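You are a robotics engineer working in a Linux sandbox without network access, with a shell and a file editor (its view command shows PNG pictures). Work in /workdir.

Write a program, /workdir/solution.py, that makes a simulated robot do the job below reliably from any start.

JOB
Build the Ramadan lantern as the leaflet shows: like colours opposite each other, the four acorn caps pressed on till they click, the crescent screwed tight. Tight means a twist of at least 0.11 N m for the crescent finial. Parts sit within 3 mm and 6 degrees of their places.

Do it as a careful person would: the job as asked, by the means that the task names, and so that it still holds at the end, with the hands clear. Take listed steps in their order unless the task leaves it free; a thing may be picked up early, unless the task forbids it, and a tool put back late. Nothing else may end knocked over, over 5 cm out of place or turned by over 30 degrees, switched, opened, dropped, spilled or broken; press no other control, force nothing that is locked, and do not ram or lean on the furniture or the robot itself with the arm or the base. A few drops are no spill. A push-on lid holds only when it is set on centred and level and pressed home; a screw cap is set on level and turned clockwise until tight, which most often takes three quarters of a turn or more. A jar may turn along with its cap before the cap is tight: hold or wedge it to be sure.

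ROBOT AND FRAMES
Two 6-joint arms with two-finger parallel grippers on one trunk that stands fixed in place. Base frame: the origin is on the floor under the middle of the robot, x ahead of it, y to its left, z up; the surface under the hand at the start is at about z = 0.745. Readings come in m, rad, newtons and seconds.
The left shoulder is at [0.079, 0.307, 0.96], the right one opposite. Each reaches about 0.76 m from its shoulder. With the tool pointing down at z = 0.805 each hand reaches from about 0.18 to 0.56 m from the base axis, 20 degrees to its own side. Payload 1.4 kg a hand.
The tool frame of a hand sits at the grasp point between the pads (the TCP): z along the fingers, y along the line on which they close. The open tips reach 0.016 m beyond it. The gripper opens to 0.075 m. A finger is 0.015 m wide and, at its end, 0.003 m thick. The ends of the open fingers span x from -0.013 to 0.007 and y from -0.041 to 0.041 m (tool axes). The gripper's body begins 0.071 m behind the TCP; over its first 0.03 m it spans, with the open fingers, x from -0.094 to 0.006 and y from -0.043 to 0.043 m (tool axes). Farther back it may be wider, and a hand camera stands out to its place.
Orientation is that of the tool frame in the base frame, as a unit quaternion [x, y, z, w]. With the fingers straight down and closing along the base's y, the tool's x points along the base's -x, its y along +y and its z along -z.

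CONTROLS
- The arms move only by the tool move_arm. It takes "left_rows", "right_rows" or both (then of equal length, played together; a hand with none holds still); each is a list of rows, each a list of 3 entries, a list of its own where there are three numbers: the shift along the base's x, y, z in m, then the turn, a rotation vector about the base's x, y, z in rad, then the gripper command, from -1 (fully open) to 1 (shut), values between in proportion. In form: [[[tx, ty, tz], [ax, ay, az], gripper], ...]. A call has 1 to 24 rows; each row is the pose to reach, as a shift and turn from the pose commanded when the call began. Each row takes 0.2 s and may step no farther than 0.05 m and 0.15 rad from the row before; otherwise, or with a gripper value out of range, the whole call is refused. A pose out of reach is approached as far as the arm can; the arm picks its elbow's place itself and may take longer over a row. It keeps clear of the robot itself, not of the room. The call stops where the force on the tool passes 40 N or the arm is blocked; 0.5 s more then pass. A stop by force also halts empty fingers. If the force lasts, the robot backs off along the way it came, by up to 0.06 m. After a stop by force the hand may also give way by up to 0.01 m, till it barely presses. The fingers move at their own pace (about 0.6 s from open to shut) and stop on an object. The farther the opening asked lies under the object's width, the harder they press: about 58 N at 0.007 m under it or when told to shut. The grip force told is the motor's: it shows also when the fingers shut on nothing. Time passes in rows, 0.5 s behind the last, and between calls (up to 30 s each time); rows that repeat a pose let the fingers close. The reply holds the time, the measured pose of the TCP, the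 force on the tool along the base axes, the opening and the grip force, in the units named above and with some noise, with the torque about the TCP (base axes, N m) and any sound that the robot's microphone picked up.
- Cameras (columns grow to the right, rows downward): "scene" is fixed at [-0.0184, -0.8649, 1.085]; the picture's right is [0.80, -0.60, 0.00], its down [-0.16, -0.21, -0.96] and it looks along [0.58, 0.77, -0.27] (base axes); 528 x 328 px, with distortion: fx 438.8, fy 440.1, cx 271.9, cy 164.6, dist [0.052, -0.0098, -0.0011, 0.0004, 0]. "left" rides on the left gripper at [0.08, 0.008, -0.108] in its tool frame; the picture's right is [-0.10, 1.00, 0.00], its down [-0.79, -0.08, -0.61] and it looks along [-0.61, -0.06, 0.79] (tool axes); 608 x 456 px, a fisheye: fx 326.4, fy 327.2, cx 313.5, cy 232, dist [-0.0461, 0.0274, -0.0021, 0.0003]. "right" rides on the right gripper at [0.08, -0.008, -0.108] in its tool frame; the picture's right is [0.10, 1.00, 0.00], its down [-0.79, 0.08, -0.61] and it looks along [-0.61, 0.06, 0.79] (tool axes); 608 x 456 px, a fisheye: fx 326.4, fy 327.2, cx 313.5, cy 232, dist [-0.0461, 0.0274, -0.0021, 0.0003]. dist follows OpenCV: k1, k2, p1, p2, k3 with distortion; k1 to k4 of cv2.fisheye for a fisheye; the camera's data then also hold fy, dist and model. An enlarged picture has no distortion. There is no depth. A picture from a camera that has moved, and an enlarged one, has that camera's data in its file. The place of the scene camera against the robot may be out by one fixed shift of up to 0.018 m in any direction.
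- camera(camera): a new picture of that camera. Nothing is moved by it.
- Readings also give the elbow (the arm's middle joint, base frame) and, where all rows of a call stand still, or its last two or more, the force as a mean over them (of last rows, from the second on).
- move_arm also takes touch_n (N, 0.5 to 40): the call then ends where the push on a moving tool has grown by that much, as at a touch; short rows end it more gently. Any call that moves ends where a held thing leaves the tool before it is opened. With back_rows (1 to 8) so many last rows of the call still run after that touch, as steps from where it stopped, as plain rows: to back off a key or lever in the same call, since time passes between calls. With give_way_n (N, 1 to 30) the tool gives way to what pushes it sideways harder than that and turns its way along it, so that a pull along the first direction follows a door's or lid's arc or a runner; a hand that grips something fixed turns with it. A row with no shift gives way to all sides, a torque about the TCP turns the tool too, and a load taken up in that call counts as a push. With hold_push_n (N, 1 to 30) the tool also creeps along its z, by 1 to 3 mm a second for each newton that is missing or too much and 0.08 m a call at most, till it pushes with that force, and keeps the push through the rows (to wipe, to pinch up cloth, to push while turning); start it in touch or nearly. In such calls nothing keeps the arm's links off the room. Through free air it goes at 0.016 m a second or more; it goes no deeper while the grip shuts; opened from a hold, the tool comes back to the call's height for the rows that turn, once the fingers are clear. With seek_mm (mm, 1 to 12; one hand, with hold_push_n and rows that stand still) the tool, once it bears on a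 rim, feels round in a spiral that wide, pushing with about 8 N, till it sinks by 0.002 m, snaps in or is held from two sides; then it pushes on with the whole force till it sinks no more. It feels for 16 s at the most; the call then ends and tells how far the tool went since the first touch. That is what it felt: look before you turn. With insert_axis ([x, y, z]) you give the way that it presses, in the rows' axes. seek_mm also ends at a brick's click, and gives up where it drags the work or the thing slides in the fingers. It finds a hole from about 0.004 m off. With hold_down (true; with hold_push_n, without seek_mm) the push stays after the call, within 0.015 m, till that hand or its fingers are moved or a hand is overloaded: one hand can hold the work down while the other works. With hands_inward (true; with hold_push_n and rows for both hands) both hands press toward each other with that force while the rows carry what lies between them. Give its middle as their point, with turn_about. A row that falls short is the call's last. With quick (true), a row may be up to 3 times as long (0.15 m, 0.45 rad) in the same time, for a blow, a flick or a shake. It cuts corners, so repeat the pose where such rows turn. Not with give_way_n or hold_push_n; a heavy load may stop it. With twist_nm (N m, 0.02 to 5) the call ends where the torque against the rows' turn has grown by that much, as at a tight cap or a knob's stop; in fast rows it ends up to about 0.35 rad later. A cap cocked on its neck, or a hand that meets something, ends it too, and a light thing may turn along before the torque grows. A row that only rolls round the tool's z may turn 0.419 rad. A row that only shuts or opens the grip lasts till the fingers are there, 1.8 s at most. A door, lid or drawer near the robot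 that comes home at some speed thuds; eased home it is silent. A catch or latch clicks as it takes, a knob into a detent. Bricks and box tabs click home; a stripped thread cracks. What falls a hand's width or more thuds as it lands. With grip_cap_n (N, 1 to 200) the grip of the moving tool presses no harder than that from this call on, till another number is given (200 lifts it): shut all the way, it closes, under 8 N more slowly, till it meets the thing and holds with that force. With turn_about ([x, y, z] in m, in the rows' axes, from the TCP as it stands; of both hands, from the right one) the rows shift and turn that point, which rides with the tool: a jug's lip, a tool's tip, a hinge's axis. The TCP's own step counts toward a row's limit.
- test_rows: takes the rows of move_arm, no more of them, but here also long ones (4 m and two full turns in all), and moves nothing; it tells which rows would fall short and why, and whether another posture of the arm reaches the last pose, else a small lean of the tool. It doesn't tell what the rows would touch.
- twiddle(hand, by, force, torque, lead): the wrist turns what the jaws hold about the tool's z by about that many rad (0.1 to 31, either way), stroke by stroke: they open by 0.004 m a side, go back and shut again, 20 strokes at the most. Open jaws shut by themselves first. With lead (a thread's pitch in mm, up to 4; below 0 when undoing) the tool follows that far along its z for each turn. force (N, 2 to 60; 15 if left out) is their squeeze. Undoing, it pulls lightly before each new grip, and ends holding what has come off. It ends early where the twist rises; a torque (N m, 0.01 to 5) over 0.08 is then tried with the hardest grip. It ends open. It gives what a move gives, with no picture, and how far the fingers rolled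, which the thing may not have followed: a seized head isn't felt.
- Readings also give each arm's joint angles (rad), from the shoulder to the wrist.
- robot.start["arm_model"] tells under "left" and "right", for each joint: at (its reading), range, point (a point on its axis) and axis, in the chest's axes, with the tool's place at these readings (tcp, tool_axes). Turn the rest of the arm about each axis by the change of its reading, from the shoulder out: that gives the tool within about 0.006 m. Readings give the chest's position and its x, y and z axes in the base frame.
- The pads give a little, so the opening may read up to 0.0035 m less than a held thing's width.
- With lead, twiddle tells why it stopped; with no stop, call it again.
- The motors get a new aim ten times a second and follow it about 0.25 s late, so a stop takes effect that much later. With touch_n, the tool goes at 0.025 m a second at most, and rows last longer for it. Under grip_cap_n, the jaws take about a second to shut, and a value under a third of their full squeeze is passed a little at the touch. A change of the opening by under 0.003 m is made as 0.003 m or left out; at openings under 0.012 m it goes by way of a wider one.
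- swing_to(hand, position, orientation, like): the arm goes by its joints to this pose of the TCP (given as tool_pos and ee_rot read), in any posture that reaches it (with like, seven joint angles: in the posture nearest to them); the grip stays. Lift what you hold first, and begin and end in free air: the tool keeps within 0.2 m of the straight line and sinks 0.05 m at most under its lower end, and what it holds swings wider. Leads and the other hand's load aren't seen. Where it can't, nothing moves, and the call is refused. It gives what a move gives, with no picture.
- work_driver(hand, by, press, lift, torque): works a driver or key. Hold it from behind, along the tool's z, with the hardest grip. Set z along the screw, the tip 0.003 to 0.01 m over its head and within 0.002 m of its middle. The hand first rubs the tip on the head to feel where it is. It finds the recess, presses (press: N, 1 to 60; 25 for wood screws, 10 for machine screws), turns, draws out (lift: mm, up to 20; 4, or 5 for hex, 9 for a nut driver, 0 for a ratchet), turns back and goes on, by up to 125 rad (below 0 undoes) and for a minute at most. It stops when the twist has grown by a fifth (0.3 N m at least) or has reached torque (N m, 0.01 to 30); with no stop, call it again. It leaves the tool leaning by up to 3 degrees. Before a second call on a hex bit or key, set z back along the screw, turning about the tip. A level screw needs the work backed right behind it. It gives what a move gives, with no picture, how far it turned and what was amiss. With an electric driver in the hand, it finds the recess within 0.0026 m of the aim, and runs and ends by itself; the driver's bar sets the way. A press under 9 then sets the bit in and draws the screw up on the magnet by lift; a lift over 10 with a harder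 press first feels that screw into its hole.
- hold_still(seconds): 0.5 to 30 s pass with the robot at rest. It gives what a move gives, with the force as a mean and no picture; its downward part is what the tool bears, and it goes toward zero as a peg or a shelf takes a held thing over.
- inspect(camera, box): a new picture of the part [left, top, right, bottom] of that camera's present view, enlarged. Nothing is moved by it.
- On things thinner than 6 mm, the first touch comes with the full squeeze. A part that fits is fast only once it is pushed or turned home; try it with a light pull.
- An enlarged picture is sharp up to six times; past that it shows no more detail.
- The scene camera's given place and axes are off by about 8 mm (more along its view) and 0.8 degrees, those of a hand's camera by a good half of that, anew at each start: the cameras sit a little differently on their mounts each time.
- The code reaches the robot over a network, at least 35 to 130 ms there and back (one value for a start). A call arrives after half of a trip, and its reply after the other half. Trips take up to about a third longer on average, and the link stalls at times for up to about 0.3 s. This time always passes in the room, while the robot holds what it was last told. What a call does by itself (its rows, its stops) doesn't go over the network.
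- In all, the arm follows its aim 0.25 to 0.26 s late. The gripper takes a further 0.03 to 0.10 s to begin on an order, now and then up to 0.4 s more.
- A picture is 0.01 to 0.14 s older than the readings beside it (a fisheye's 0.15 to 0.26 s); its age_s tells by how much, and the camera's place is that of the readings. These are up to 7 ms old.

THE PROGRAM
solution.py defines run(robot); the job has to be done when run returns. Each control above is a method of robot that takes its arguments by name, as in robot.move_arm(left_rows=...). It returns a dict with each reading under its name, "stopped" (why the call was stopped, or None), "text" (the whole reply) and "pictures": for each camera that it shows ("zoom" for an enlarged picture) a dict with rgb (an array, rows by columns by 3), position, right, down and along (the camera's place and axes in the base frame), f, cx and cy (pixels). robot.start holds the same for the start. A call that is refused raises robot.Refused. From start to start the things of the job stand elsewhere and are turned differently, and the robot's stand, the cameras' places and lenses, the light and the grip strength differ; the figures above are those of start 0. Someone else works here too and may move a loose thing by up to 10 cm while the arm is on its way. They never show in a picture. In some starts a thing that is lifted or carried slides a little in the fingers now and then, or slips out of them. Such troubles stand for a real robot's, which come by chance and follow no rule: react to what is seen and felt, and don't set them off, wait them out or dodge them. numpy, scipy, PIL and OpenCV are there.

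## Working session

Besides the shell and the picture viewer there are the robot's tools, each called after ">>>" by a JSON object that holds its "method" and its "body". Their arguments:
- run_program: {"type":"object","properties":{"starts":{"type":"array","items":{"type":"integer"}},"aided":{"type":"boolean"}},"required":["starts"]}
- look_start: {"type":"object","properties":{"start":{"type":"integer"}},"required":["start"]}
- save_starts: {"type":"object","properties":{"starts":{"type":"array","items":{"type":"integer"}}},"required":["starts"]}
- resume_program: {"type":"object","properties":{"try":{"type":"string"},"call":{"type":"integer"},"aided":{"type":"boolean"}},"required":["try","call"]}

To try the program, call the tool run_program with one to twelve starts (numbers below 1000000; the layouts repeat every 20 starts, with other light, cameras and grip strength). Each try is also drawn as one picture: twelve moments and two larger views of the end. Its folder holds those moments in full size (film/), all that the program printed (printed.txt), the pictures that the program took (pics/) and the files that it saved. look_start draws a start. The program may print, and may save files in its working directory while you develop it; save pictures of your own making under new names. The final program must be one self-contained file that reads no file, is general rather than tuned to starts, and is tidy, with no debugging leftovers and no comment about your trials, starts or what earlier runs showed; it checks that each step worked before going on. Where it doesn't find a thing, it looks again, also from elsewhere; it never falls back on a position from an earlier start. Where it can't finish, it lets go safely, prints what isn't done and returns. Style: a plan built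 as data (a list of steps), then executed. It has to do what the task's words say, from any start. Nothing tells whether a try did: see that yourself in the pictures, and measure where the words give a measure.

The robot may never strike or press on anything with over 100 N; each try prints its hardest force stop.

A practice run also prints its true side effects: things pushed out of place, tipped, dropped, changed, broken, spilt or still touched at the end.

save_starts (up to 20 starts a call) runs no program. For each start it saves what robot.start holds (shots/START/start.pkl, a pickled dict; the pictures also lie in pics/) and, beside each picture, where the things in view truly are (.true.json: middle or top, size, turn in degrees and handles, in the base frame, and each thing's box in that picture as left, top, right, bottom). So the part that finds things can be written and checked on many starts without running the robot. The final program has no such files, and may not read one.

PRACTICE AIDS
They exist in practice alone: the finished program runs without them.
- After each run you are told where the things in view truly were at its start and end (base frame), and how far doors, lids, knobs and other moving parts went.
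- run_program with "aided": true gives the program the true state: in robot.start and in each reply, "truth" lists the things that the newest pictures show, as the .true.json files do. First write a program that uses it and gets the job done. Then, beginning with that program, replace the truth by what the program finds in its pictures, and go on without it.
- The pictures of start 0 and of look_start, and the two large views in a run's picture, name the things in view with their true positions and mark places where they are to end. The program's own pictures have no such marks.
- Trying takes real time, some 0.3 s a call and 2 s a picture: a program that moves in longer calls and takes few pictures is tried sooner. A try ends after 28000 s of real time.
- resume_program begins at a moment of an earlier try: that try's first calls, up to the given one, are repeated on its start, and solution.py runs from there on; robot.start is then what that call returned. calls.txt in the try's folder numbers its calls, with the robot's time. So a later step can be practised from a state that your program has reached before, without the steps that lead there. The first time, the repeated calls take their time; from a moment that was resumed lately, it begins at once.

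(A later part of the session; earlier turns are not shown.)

```bash
cd /workdir && ls && wc -l src/*
```

```text
build.py
dev
pics
runs
shots
solution.py
src
start0
   100 src/00_head.py
   105 src/10_kin.py
   298 src/20_shapes.py
   209 src/30_vision.py
   192 src/40_arm.py
    46 src/50_calib.py
   158 src/55_survey.py
   116 src/57_kinds.py
   140 src/60_room.py
   343 src/70_bench.py
   265 src/80_hands.py
   316 src/85_build.py
    41 src/90_plan.py
  2329 total
```

```bash
cd /workdir && cat src/57_kinds.py src/60_room.py
```

```text
# ---------------------------------------------------------------------------- the parts

@dataclass(eq=False)
class Grip:
    """The tool's pose in a part's frame, with the part's width there and how far out on the pads it lies."""
    pose: np.ndarray
    width: float
    pad: float
    cost: float = 0.0

    @property
    def opening(self):
        return min(FULL_GAP, max(self.width + 13 * MM, 18 * MM))

    def closed_on(self, width):
        """Whether fingers that have shut to this width have the part between them."""
        return max(self.width - 3.5 * MM, EMPTY) < width < self.width + 2.5 * MM

    @cached_property
    def fingers(self):
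        return fingers_shape(self.opening)


def grips(contact, width, pad, tilts, best=0, across=0, lean=0, cost=0.0):
    """Grips on one point of a part, from several tilts; the fingers close along its y, turned by across and lean."""
    return [Grip(shift(*np.array(contact) * MM) @ tool_frame(across * DEG, tilt * DEG, lean * DEG) @ shift(z=-pad * MM),
                 width * MM, pad * MM, cost + abs(tilt - best) / 100) for tilt in tilts]


@dataclass(eq=False)
class Kind:
    """A kind of thing. It looks the same after a turn by period about its z (0: after any turn)."""
    name: str
    colour: int
    shape: Shape
    period: float
    count: int
    spacing: float
    rests: list
    grips: list = field(default_factory=list)
    weight: float = 0.0
    reversible: bool = False
    usual_rests: int = 1     # so many of the rests, from the first on, are common

    @cached_property
    def centre(self):
        return (self.shape.corners.min(0) + self.shape.corners.max(0)) / 2

    @cached_property
    def flat(self):
        return np.ptp(self.shape.corners, axis=0).min() < 4 * MM

    def middle(self, pose):
        return apply(pose, self.centre)

    def ways_to_rest(self, place, yaw=0.0):
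        """The poses in which the thing can rest at a place, a twelfth of a turn apart."""
        spans = [max(self.period, 0.01) if rest[2, 2] > 0.99 else 2 * np.pi for rest in self.rests]
        return np.concatenate([shift(*place) @ turn(Z, yaw + wrapped(np.arange(0, span - 0.005, 30 * DEG), span)) @ rest
                               for rest, span in zip(self.rests, spans)])

    def rests_oddly(self, pose):
        return all(abs(pose[2, 2] - rest[2, 2]) > 0.5 for rest in self.rests[:self.usual_rests])

    def alike(self, pose):
        """The poses in which the thing fills the same room. Among those of a round one are the level ones."""
        if not self.period:
            pose = pose @ turn(Z, np.arctan2(pose[2, 1], pose[2, 0]))
        poses = pose @ turn(Z, np.arange(0, 2 * np.pi - 0.01, self.period or 15 * DEG))
        if self.reversible:
            poses = np.concatenate([poses, poses @ shift(*2 * self.centre) @ turn(X, np.pi)])
        return poses


def resting(shape, orientation):
    """The pose in which a shape, turned so, lies on the plane z = 0 around the origin."""
    corners = apply(orientation, shape.corners)
    low, high = corners.min(0), corners.max(0)
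    return shift(-(low[0] + high[0]) / 2, -(low[1] + high[1]) / 2, -low[2]) @ orientation


def part(name, colour, shape, period, count, spacing, orientations, all_grips, weight, **traits):
    rests = [resting(shape, each) for each in orientations]
    return Kind(name, colour, shape, period * DEG, count, spacing * MM, rests, all_grips, weight, **traits)


UPRIGHT, LYING = np.eye(4), turn(X, 90 * DEG)
LEAFLET = Kind("leaflet", PALE, leaflet_shape(), 80 * DEG, 1, 0.2, [turn(Z, -40 * DEG)])   # it faces the robot
BASE = Kind("base", BRASS, base_shape(), np.pi / 2, 1, 0.1, [UPRIGHT],
            [grip for across in range(0, 360, 45) for grip in grips((ROD_OFFSET, ROD_OFFSET, 75), 4.8, 2, (0, 15, 30), across=across)])
HOLDER = part("candle holder", BRASS, holder_shape(), 0, 1, 30, [UPRIGHT],
              grips((0, 0, 14.5), 40, 11.5, range(-30, 46, 5)), 0.7)
CANDLE = part("candle", PALE, candle_shape(), 0, 1, 25, [UPRIGHT, LYING],
              grips((0, 0, 37), 30, 8, range(-30, 71, 10)) + grips((0, 0, 25), 30, 8, (-105, -90, -75, 90, 105), cost=1), 0.35)
PILLAR = part("pillar", BRASS, pillar_shape(), 90, 4, 16, [UPRIGHT, LYING],
              grips((0, 0, 82), 15.6, 4, range(-20, 51, 10)) + grips((0, 0, 82), 15.6, 12, (65, 75, 85))
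              + [grip for z in (47.5, 82) for grip in grips((0, 0, z), 15.6, 12, (-105, -90, -75, 90, 105), cost=1)], 1.4, reversible=True)
PANE_GRIPS = grips((0, 0, 76), 3, 5, range(10, 41, 5))   # less tilt would put a finger on a rod
RED_PANE = part("red pane", RED, pane_shape(), 180, 2, 40, [UPRIGHT, LYING], PANE_GRIPS, 0.3, reversible=True)
GREEN_PANE = part("green pane", GREEN, RED_PANE.shape, 180, 2, 40, [UPRIGHT, LYING], PANE_GRIPS, 0.3, reversible=True)
TOP = part("top plate", BRASS, top_shape(), 90, 1, 80, [UPRIGHT],
           grips((0, 0, 11.5), 55.8, 10.5, range(-20, 41, 10)), 0.8)
PRESSING_GRIPS = grips((0, 0, 9), 14.9, 12, range(-10, 31, 10))
SIDE_GRIPS = grips((0, 0, 9), 14.9, 12, range(60, 131, 5), best=70)
CAP = part("acorn cap", BRASS, cap_shape(), 0, 4, 13, [LYING, UPRIGHT],
           PRESSING_GRIPS + SIDE_GRIPS + grips((0, 0, 9), 14.9, 12, range(-130, -49, 10), best=-55, cost=0.5)
           + grips((0, 0, 9), 14.9, 14.5, (-110, -90, -70, 70, 90, 110), cost=1)
           + [grip for lean in (90, -90) for grip in grips((0, 0, 10), 20, 12, [0], lean=lean, cost=2)], 0.1)
DOME = part("dome", BRASS, dome_shape(), 90, 1, 40, [UPRIGHT],
            grips((0, 0, 10), 58, 10, range(-20, 41, 10)), 0.8)
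TURNING_GRIPS = [grips((0, 0, 22.5 + tilt / 15), 5, 14, [tilt])[0] for tilt in range(0, 71, 10)]
CRESCENT = part("crescent", BRASS, crescent_shape(), 180, 1, 25, [turn(X, 100 * DEG), UPRIGHT],
                TURNING_GRIPS + grips((0, 0, 6), 16.9, 12, range(80, 141, 5), best=90, across=90)
                + grips((0, 0, 6), 16.9, 12, range(-130, -59, 5), best=-65, across=90, cost=0.3), 0.2, usual_rests=2)
STANDS = {PILLAR: PEG, RED_PANE: RACK, GREEN_PANE: RACK}
LARGEST_FIRST = (TOP, DOME, RED_PANE, GREEN_PANE, PILLAR, HOLDER, CANDLE, CRESCENT, CAP)
# ---------------------------------------------------------------------------- keeping clear

FAR = 30 * MM
WRIST_RADIUS = 48 * MM
BODY_EDGE = np.array([0.16, 0.91])   # the robot lets no hand come both nearer and lower than this
RAIL = np.array(list(itertools.product((-94, -60, -25, 6), (-43, 0, 43), (-88, -63)))) * MM
FOREARM = Shape().slab(rectangle(-110, 50, -50, 50), -50, 330)
ARM_STAND = Shape().slab(ring(70, 12), -70, 50).slab(rectangle(-60, 85, -300, 300), -220, -65)


class Obstacles:
    """What a moving hand has to keep clear of: the table top, the room beside the table, and the given bodies."""

    def __init__(self, table, bodies):
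        self.table = table
        self.clouds = [apply(pose, shape.skin) for shape, pose in bodies]
        self.lows = np.array([cloud.min(0) for cloud in self.clouds]).reshape(-1, 3)
        self.highs = np.array([cloud.max(0) for cloud in self.clouds]).reshape(-1, 3)

    def within(self, low, high):
        near = np.flatnonzero(((self.highs > low) & (self.lows < high)).all(1))
        points = np.vstack([np.zeros((0, 3))] + [self.clouds[index] for index in near])
        return points[((points > low) & (points < high)).all(1)]

    def headroom(self, body, tool):
        corners = apply(tool, body.corners)
        return (corners[:, 2] - self.table.floor(corners)).min()

    def clearance(self, body, tool):
        """The least distance, up to FAR, of a body in the tool's frame from all but the table top."""
        corners = apply(tool, body.corners)
        least = min(FAR, self.table.left + 0.015 - corners[:, 1].max(), corners[:, 1].min() - self.table.right + 0.015)
        points = apply(inverse(tool), self.within(corners.min(0) - FAR, corners.max(0) + FAR))
        for planes, ends in body.blocks if len(points) else ():
            near = points[((points > ends.min(0) - least) & (points < ends.max(0) + least)).all(1)]
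            if len(near):
                least = min(least, (near @ planes[:, :3].T + planes[:, 3]).max(1).min())
        return least

    def arm_clearance(self, arm, joints):
        """The same for the wrist and the forearm, and for the hand's rail from the robot's body."""
        elbow, pitch, wrist = arm.model.frames(joints)[2:5, :3, 3]
        centres = np.array([wrist, pitch, 0.7 * pitch + 0.3 * elbow])
        least = min(FAR + WRIST_RADIUS, self.table.left + 0.015 - centres[:, 1].max(), centres[:, 1].min() - self.table.right + 0.015)
        points = self.within(centres.min(0) - FAR - WRIST_RADIUS, centres.max(0) + FAR + WRIST_RADIUS)
        if len(points):
            least = min(least, np.linalg.norm(points[:, None] - centres, axis=2).min())
        beyond = apply(arm.nominal(joints), RAIL)[:, [X, Z]] - BODY_EDGE
        return min(least - WRIST_RADIUS, beyond.max(1).min())

    def room(self, arm, body, joints):
        """The least distance of the whole hand and forearm from anything."""
        tool = arm.model.frames(joints)[-1]
        return min(self.clearance(body, tool), self.headroom(body, tool), self.arm_clearance(arm, joints))


def rise(arm, joints, height):
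    """Postures that lift the tool by that height, drawing it back where the arm would not reach."""
    tool = arm.model.tool(joints)
    inward = unit(arm.shoulder[:2, 3] - tool[:2, 3])
    heights = np.arange(0.02, height + 0.001, 0.02)
    backs = np.arange(0, 0.2, 0.01)[:, None]
    postures = arm.model.joints(shift(backs * inward[0], backs * inward[1], heights) @ tool) if len(heights) else np.zeros((1, 0, 6))
    first = (postures[..., 2] > min(0.65, joints[2])).argmax(0)
    return np.vstack([joints, postures[first, np.arange(len(heights))].clip(JOINT_LOW + 0.02, JOINT_HIGH - 0.02)])


def find_way(arm, body, goal, obstacles):
    """Postures that lead to the goal posture, over or round whatever is in between; None if there is no way."""
    ups, downs = rise(arm, arm.goal, 0.22), rise(arm, goal, 0.22)
    ends = [obstacles.room(arm, body, joints) for joints in (arm.goal, goal)]
    random = np.random.default_rng(0)
    heights = sorted(itertools.product((0, 2, 4, 6, 8, 11), repeat=2), key=sum)
    for trial in range(len(heights) + 400):
        up, down = heights[trial] if trial < len(heights) else random.integers(0, 8, 2)
        via = np.zeros((0, 6))
        if trial >= len(heights):
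            via = (ups[up] + downs[down]) / 2 + random.normal(size=(1, 6)) * min(0.6, trial / 400)
        way = np.vstack([ups[:up + 1], via.clip(JOINT_LOW + 0.1, JOINT_HIGH - 0.1), downs[down::-1]])
        if not joint_room(way[1:]).min() > -0.01:
            continue
        lengths = np.r_[0, np.cumsum(np.linalg.norm(np.diff(way, axis=0) * [0.45, 0.45, 0.35, 0.25, 0.2, 0.12], axis=1))]
        marks = np.linspace(0, lengths[-1], int(lengths[-1] / 0.015) + 2)
        samples = np.stack([np.interp(marks, lengths, way[:, j]) for j in range(6)], 1)
        growth = 0.1 if trial < len(heights) else 0.05
        needed = np.minimum(np.minimum(ends[0] + growth * marks, ends[1] + growth * marks[::-1]) - 4 * MM, 24 * MM)
        if all(obstacles.room(arm, body, samples[i]) > needed[i] for i in random.permutation(len(marks))):
            return way[1:]
    return None


@dataclass(eq=False)
class Hold:
    """One way to have a part in the hand at a place."""
    cost: float
    arm: Arm
    grip: Grip
    pose: np.ndarray

    @property
    def tool(self):
        return self.pose @ self.grip.pose


def lifts(height):
    """Moves that raise a pose by up to that height."""
    return shift(z=np.linspace(0, height, int(height / 0.022) + 2))


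def best_hold(arm, grip, poses, moves, obstacles, slack=0.0, bias=0.0):
    """The easiest hold on a part in any of these poses that allows all the moves; None if there is none."""
    tools = moves[:, None] @ poses @ grip.pose
    postures = solve_joints(inverse(arm.model.stand) @ tools) - arm.model.errors[0]
    rooms = joint_room(postures).min(0) + 15 * slack
    costs = bias + 0.05 / rooms.clip(0.01) + 0.2 * postures[0, :, 4] ** 2 + 3 * np.abs(tools[0, :, 2, 1])
    best = None
    for index in sorted(np.flatnonzero((rooms > 0.06) & (tools[0, :, 2, 2] < 0.3)), key=costs.__getitem__):
        if best and costs[index] + 0.3 > best.cost:
            break
        fingers = palm = FAR
        for tool, joints in zip(tools[:, index], postures[:, index]):
            fingers = min(fingers, obstacles.headroom(grip.fingers, tool) * 3 + 2 * MM + slack)
            palm = min(palm, obstacles.headroom(PALM, tool))
            if fingers > 0.7 * MM and palm > 4 * MM:
                fingers = min(fingers, obstacles.clearance(grip.fingers, tool) + slack)
                palm = min(palm, obstacles.clearance(PALM, tool) + slack, obstacles.arm_clearance(arm, joints) + slack)
            if fingers < 0.7 * MM or palm < 4 * MM:
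                break
        else:
            cost = costs[index] + 1.5 * MM / fingers + 7 * MM / palm
            if not best or cost < best.cost:
                best = Hold(cost, arm, grip, poses[index])
    return best


def best_pair(takes, gives):
    """The cheapest two holds with the same arm and grip, as (cost, take, give)."""
    pairs = [(take.cost + give.cost + take.grip.cost, take, give) for take in takes for give in gives
             if take.arm is give.arm and take.grip is give.grip]
    return min(pairs, key=lambda pair: pair[0], default=(np.inf, None, None))
```

```bash
cd /workdir && cat src/80_hands.py
```

```text
# ---------------------------------------------------------------------------- handling parts

PICK_HEIGHT = 44 * MM
HOVER = 4 * MM
SLIDES = (8 * MM, 16 * MM, 24 * MM)
LIGHT_PUSH = -1.2 * UP
FEELERS = ((0, 0), (2, 0), (-2, 0), (0, 1.7), (0, -1.7), (4, 0), (-4, 0))
WIGGLE = np.array([turn(Z, k * np.pi / 4) @ shift(min(4, k, 16 - k) * MM) @ turn(Z, -k * np.pi / 4) for k in range(1, 17)])


class Handler(Bench):
    """Picks parts up, carries them and sets them down."""

    # choosing holds

    def holds(self, grips, poses, moves, without=(), among=None, slack=0.0):
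        """The best hold for each arm and grip on a part in one of these poses."""
        found = []
        for arm in self.arms:
            obstacles = self.obstacles(arm, without)
            found += [best_hold(arm, grip, poses, moves, obstacles, slack, self.whim * self.random.random(len(poses)))
                      for grip in grips if among is None or any(hold.arm is arm and hold.grip is grip for hold in among)]
        return [hold for hold in found if hold]

    def lift_for(self, thing):
        """How far a thing has to be lifted to be free."""
        if thing is not self.perched:
            return PICK_HEIGHT
        return max(PICK_HEIGHT, TABLE_Z + (ROD_TIP + 20) * MM - apply(thing.pose, thing.kind.shape.corners)[:, 2].min())

    def takes(self, thing, among=None):
        """The holds by which a thing can be taken up; in a tight spot, also those that may brush its neighbours or a tray's rim."""
        there = thing.kind.grips, thing.kind.alike(thing.pose), lifts(self.lift_for(thing))
        found = self.holds(*there, among=among)
        if found or among:
            return found
        return self.holds(*there, slack=2.5 * MM) or self.holds(*there, self.table.rims, slack=2.5 * MM)

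    def free_spots(self, arm, thing):
        """Flat places with much room around them and within easy reach, best first."""
        places = np.mgrid[0.2:0.6:0.01, -0.55:0.55:0.01].reshape(2, -1).T
        radius = np.ptp(thing.kind.shape.corners, axis=0).max() / 2
        places = places[self.table.holds(places, radius + 0.04)]
        places = np.c_[places, self.table.floor(places)]
        flat = np.vstack([apply(pose, shape.skin) for shape, pose in self.fixtures])
        tall = np.vstack([apply(pose, shape.skin) for shape, pose in self.bodies(without=[thing])])
        edge, room = (cKDTree(points[:, :2]).query(places[:, :2])[0] - radius for points in (flat, tall))
        reach = np.linalg.norm(places[:, :2] - arm.model.stand[:2, 3], axis=1)
        merit = np.minimum(room, 0.09) + 0.3 * np.minimum(edge, 0.05) - 0.4 * np.abs(reach - 0.33)
        spots = []
        for index in sorted(np.flatnonzero((edge > 0.012) & (room > 0.02)), key=lambda index: -merit[index]):
            if len(spots) < 3 and all(np.linalg.norm(places[index] - spot) > 0.06 for spot in spots):
                spots.append(places[index])
        return spots

    def plan_detour(self, thing, takes, gives):
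        """The best way to set a thing down so that it can be taken for its goal, as (cost, take, put)."""
        kind, best = thing.kind, (np.inf, None, None)
        for spot in self.free_spots(min(takes, key=lambda hold: hold.cost).arm, thing):
            for pose in kind.ways_to_rest(spot):
                there = kind.grips, kind.alike(pose), lifts(PICK_HEIGHT), [thing]
                onward = best_pair(self.holds(*there, gives), gives)[0]
                if onward < best[0]:
                    cost, take, put = best_pair(takes, self.holds(*there, takes))
                    best = min(best, (cost + onward, take, put), key=lambda plan: plan[0])
            if best[1]:
                break
        return best

    # the hand's work

    def grasp(self, thing, doubt, take):
        """Shuts the fingers on a thing, whose pose has that covariance, after a second look from just above it.

        Returns the pose that the tool was to have.
        """
        arm, kind = take.arm, thing.kind
        self.go(arm, shift(z=PICK_HEIGHT) @ take.tool, take.grip.opening)
        picture = arm.look(surroundings(kind.shape, thing.pose, 6 * MM))
        roots = np.linalg.cholesky(doubt + ARM_DRIFT), spread_about(shift(*thing.middle), thing.pose, (4, 4, 2), (3, 3, 6))
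        fit = likeliest(picture, kind.shape, thing.pose, roots, self.bodies(without=[thing]), kind.colour)
        if fit.quality < GOOD_FIT:
            raise Lost(f"the {kind.name} has moved")
        tool = fit.pose @ inverse(thing.pose) @ take.tool
        thing.pose = fit.pose
        if self.reach_down(arm, tool, 16 * MM, 9 * MM) > 2.5 * MM:
            rims = Obstacles(self.table, self.table.rims)   # a finger may stand on one: push the thing away from it
            tool = max(tool @ shift(y=np.array([0, 12, -12]) * MM), key=lambda pose: min(rims.clearance(take.grip.fingers, pose), 9 * MM))
            arm.glide(tool, 2 * MM)
        self.shut(arm, take.grip, kind)
        return tool

    def pick(self, thing, fit, take):
        """Takes up a thing that has just been examined."""
        arm, kind = take.arm, thing.kind
        tool = self.grasp(thing, 2 * fit.covariance, take)
        missed = difference(inverse(arm.tool) @ tool, np.eye(4))
        arm.way_out = tool[2, 3] + self.lift_for(thing)
        self.loose.remove(thing)
        arm.held = Thing(kind, nudged(np.eye(4), missed * [1, 0, 1, 0, 1, 0]) @ inverse(take.grip.pose))
        arm.weight, arm.weight_at = kind.weight, arm.held.middle
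        self.withdraw(arm)
        self.check_hold(arm)

    def clasp(self, hold, kind, height):
        """Shuts the fingers on a piece of the lantern, coming down from that height. Returns the pose that the tool was to have."""
        arm, before = hold.arm, self.lantern
        self.go(arm, shift(z=height) @ hold.tool, hold.grip.opening)
        tool = self.sight_lantern(arm)[0] @ inverse(before) @ hold.tool
        self.reach_down(arm, tool, height - 18 * MM, 3.5 * MM)
        self.shut(arm, hold.grip, kind)
        return tool

    def unclasp(self, arm):
        arm.relax()
        arm.set_gap(arm.grip.opening)
        self.withdraw(arm)

    def reach_down(self, arm, tool, height, leeway):
        """Brings the open fingers straight down to a pose, having settled at that height over it. Returns how far over it they stay."""
        arm.way_out = arm.aim[2, 3]
        arm.settle(shift(z=height) @ tool, 1.8 * MM)
        for _ in range(3):
            arm.glide(tool, 4 * MM)
            off = difference(arm.tool, tool)[:3]
            if np.linalg.norm(off) < 1.8 * MM:
                break
        if off[2] > leeway or np.linalg.norm(off[:2]) > 5 * MM + 0.5 * off[2].clip(0):
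            raise Lost("something is in the fingers' way")
        return off[2]

    def shut(self, arm, grip, kind):
        arm.grip = grip
        arm.set_gap(0, 2)
        if not grip.closed_on(arm.width):
            raise Lost(f"the fingers missed the {kind.name}")

    def withdraw(self, arm):
        """Lifts the hand straight out from among the things."""
        if arm.way_out is not None:
            arm.glide(shift(z=arm.way_out - arm.aim[2, 3]) @ arm.aim, 7 * MM, 1)
        arm.way_out = None

    def check_hold(self, arm):
        """Sees how the part sits in the fingers; it may have slid down in them."""
        kind, pose = arm.held.kind, arm.tool @ arm.held.pose
        if arm.width > EMPTY:
            picture = arm.look(np.vstack([surroundings(kind.shape, shift(z=-drop) @ pose, 8 * MM) for drop in (0, SLIDES[0])]))
            guess = picture.tool @ arm.held.pose
            pads = shift(*apply(picture.tool, arm.grip.pad * UP)) @ turn(Z, np.arctan2(-picture.tool[0, 1], picture.tool[1, 1]))
            roots = [spread_about(pads, guess, *sizes) for sizes in (((0.6, 0.4, 0.5), (0.4, 0.5, 0.4)), ((2.5, 0.7, 4), (1.5, 8, 1.5)))]
            roots, slides = (roots[:1], ()) if kind.flat else (roots, SLIDES)
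            fit = likeliest(picture, kind.shape, guess, roots, self.bodies(), kind.colour, slides)
            if fit.quality > GOOD_FIT:
                arm.held.pose = inverse(picture.tool) @ fit.pose
            if fit.quality > GOOD_FIT or (fit.count < 50 or kind.flat) and arm.grip.closed_on(arm.width):
                return
        raise Lost(f"the {kind.name} is not in the fingers as it should be")

    def watch_hold(self, arm):
        """Has the other arm see how a flat part hangs over the lantern, since the hand's own camera sees it edge on."""
        kind, watcher = arm.held.kind, self.other(arm)
        lantern, hand = self.sight_lantern(arm)[0], (gripper_shape(arm.width), arm.tool)
        pose = arm.tool @ arm.held.pose
        target = (kind.middle(pose) + apply(lantern, 0.1 * UP)) / 2
        with self.avoiding((arm.shape, arm.tool), (FOREARM, arm.model.frames(arm.joints)[2])):
            postures = self.viewpoints(watcher, target, (0.28, 0.38), (5, 55), 25)
            tools = watcher.model.tool(postures)
            facing = np.abs(unit((tools @ watcher.model.mount)[:, :3, 3] - target) @ pose[:3, 1])
            both = np.vstack([surroundings(kind.shape, pose, 12 * MM), apply(lantern, BASE.shape.corners)])
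            try:
                self.go_to_best(self.move, watcher, postures, facing.clip(max=0.7) - 0.1 * np.abs(postures - watcher.joints).max(1))
                seen, picture = self.sight_lantern(watcher, both, [hand])
            finally:
                self.move(watcher, high_pose(watcher, *PARKING))
        change = seen @ inverse(lantern)
        roots = [spread_about(change @ arm.tool, change @ pose, (size, 0.8, size), (0.6, 2 * size, 0.6)) for size in (2, 4)]
        fit = likeliest(picture, kind.shape, change @ pose, roots, self.bodies() + [hand], kind.colour, SLIDES)
        if fit.quality < GOOD_FIT:
            raise Lost(f"the {kind.name} is not in the fingers as it should be")
        arm.held.pose = inverse(change @ arm.tool) @ fit.pose

    def carry(self, arm, poses, moves, height):
        """Carries the held part to that height over the easiest of these poses, and returns this pose."""
        grip = replace(arm.grip, pose=inverse(arm.held.pose))
        hold = best_hold(arm, grip, poses, moves, self.obstacles(arm), 3 * MM)
        if hold is None:
            raise Trouble(f"the {arm.held.kind.name} cannot be set down as it is held")
        self.go(arm, shift(z=height) @ hold.tool)
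        arm.way_out = arm.aim[2, 3]
        return hold.pose

    def feelers(self, tool):
        """A pose of the tool, and then poses a little aside of it."""
        across = unit(tool[:2, 1])
        return [shift(*(ahead * across[::-1] * [1, -1] + aside * across) * MM) @ tool for ahead, aside in FEELERS]

    def feel_down(self, arm, tool, rim, depth, tries=None):
        """Sets the held part lightly on a rim, that high over its seat, till it sinks by the depth.

        Where it does not, it is wiggled, then lifted and set on a little aside. Returns the seat that it has found.
        """
        for number, place in enumerate(self.feelers(tool)[:tries]):
            if number:
                arm.glide(shift(z=rim + HOVER) @ place, 2 * MM, 6)
            goal = shift(z=rim - depth) @ place
            arm.glide(goal, 2 * MM, 5, LIGHT_PUSH)
            if arm.tool[2, 3] > goal[2, 3]:
                arm.shake_through(WIGGLE @ goal, 4)
            if arm.tool[2, 3] < goal[2, 3] and np.linalg.norm(difference(arm.tool, goal)[:2]) < 5.5 * MM:
                return place
        raise Trouble(f"the {arm.held.kind.name} does not go in")

    def release(self, arm):
        """Lets the held part go where it is and lifts the hand off. Returns the part as a loose thing."""
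        thing = Thing(arm.held.kind, arm.tool @ arm.held.pose)
        width = 2 * np.abs(apply(arm.held.pose, thing.kind.shape.corners)[:, 1]).max()
        arm.weight = 0.0
        arm.glide(arm.tool, rest=3)
        arm.set_gap(max(width + 10 * MM, arm.grip.opening) if width < 0.05 else arm.grip.opening)
        arm.held = None
        self.loose.append(thing)
        self.withdraw(arm)
        return thing

    def put_down(self, arm, poses):
        """Sets the held part on the table in one of these poses, and returns it as a loose thing."""
        tool = self.carry(arm, poses, lifts(PICK_HEIGHT), PICK_HEIGHT) @ inverse(arm.held.pose)
        arm.settle(shift(z=26 * MM) @ tool, 1.5 * MM)
        for height in (12, -2):
            arm.glide(shift(z=height * MM) @ tool, 2 * MM, 5, LIGHT_PUSH)
            if arm.tool[2, 3] > arm.aim[2, 3] + 1 * MM:
                break
        return self.release(arm)

    def set_aside(self, arm):
        """Puts the held part down wherever there is room."""
        kind = arm.held.kind
        poses = [kind.alike(pose) for spot in self.free_spots(arm, arm.held) for pose in kind.ways_to_rest(spot)]
        return self.put_down(arm, np.reshape(poses, (-1, 4, 4)))

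    def fetch(self, kind, poses, moves):
        """Gets a part of that kind into a hand so that it can be brought to one of the poses."""
        things = [thing for thing in ([self.perched] if self.perched else self.loose) if thing.kind is kind]
        if not things:
            raise Lost(f"no {kind.name} is in view")
        gives = self.holds(kind.grips, poses, moves, things)
        if not gives:
            raise Trouble(f"the place of the {kind.name} is out of reach")
        thing = min(things, key=lambda thing: min(best_pair(self.takes(thing, gives), gives)[0], 10 + self.random.random()))
        for _ in range(3):
            fit = self.locate(thing)
            takes = self.takes(thing)
            if not takes:
                raise Trouble(f"the {kind.name} cannot be got at")
            cost, take, put = best_pair(takes, gives)
            detour = self.plan_detour(thing, takes, gives) if cost > 4 else (np.inf,)
            if cost < detour[0] + 0.5:
                return self.pick(thing, fit, take)
            if detour[0] == np.inf:
                break
            _, take, put = detour
            self.pick(thing, fit, take)
            thing = self.put_down(take.arm, kind.alike(put.pose))
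        raise Trouble(f"the {kind.name} cannot be turned the right way")
```

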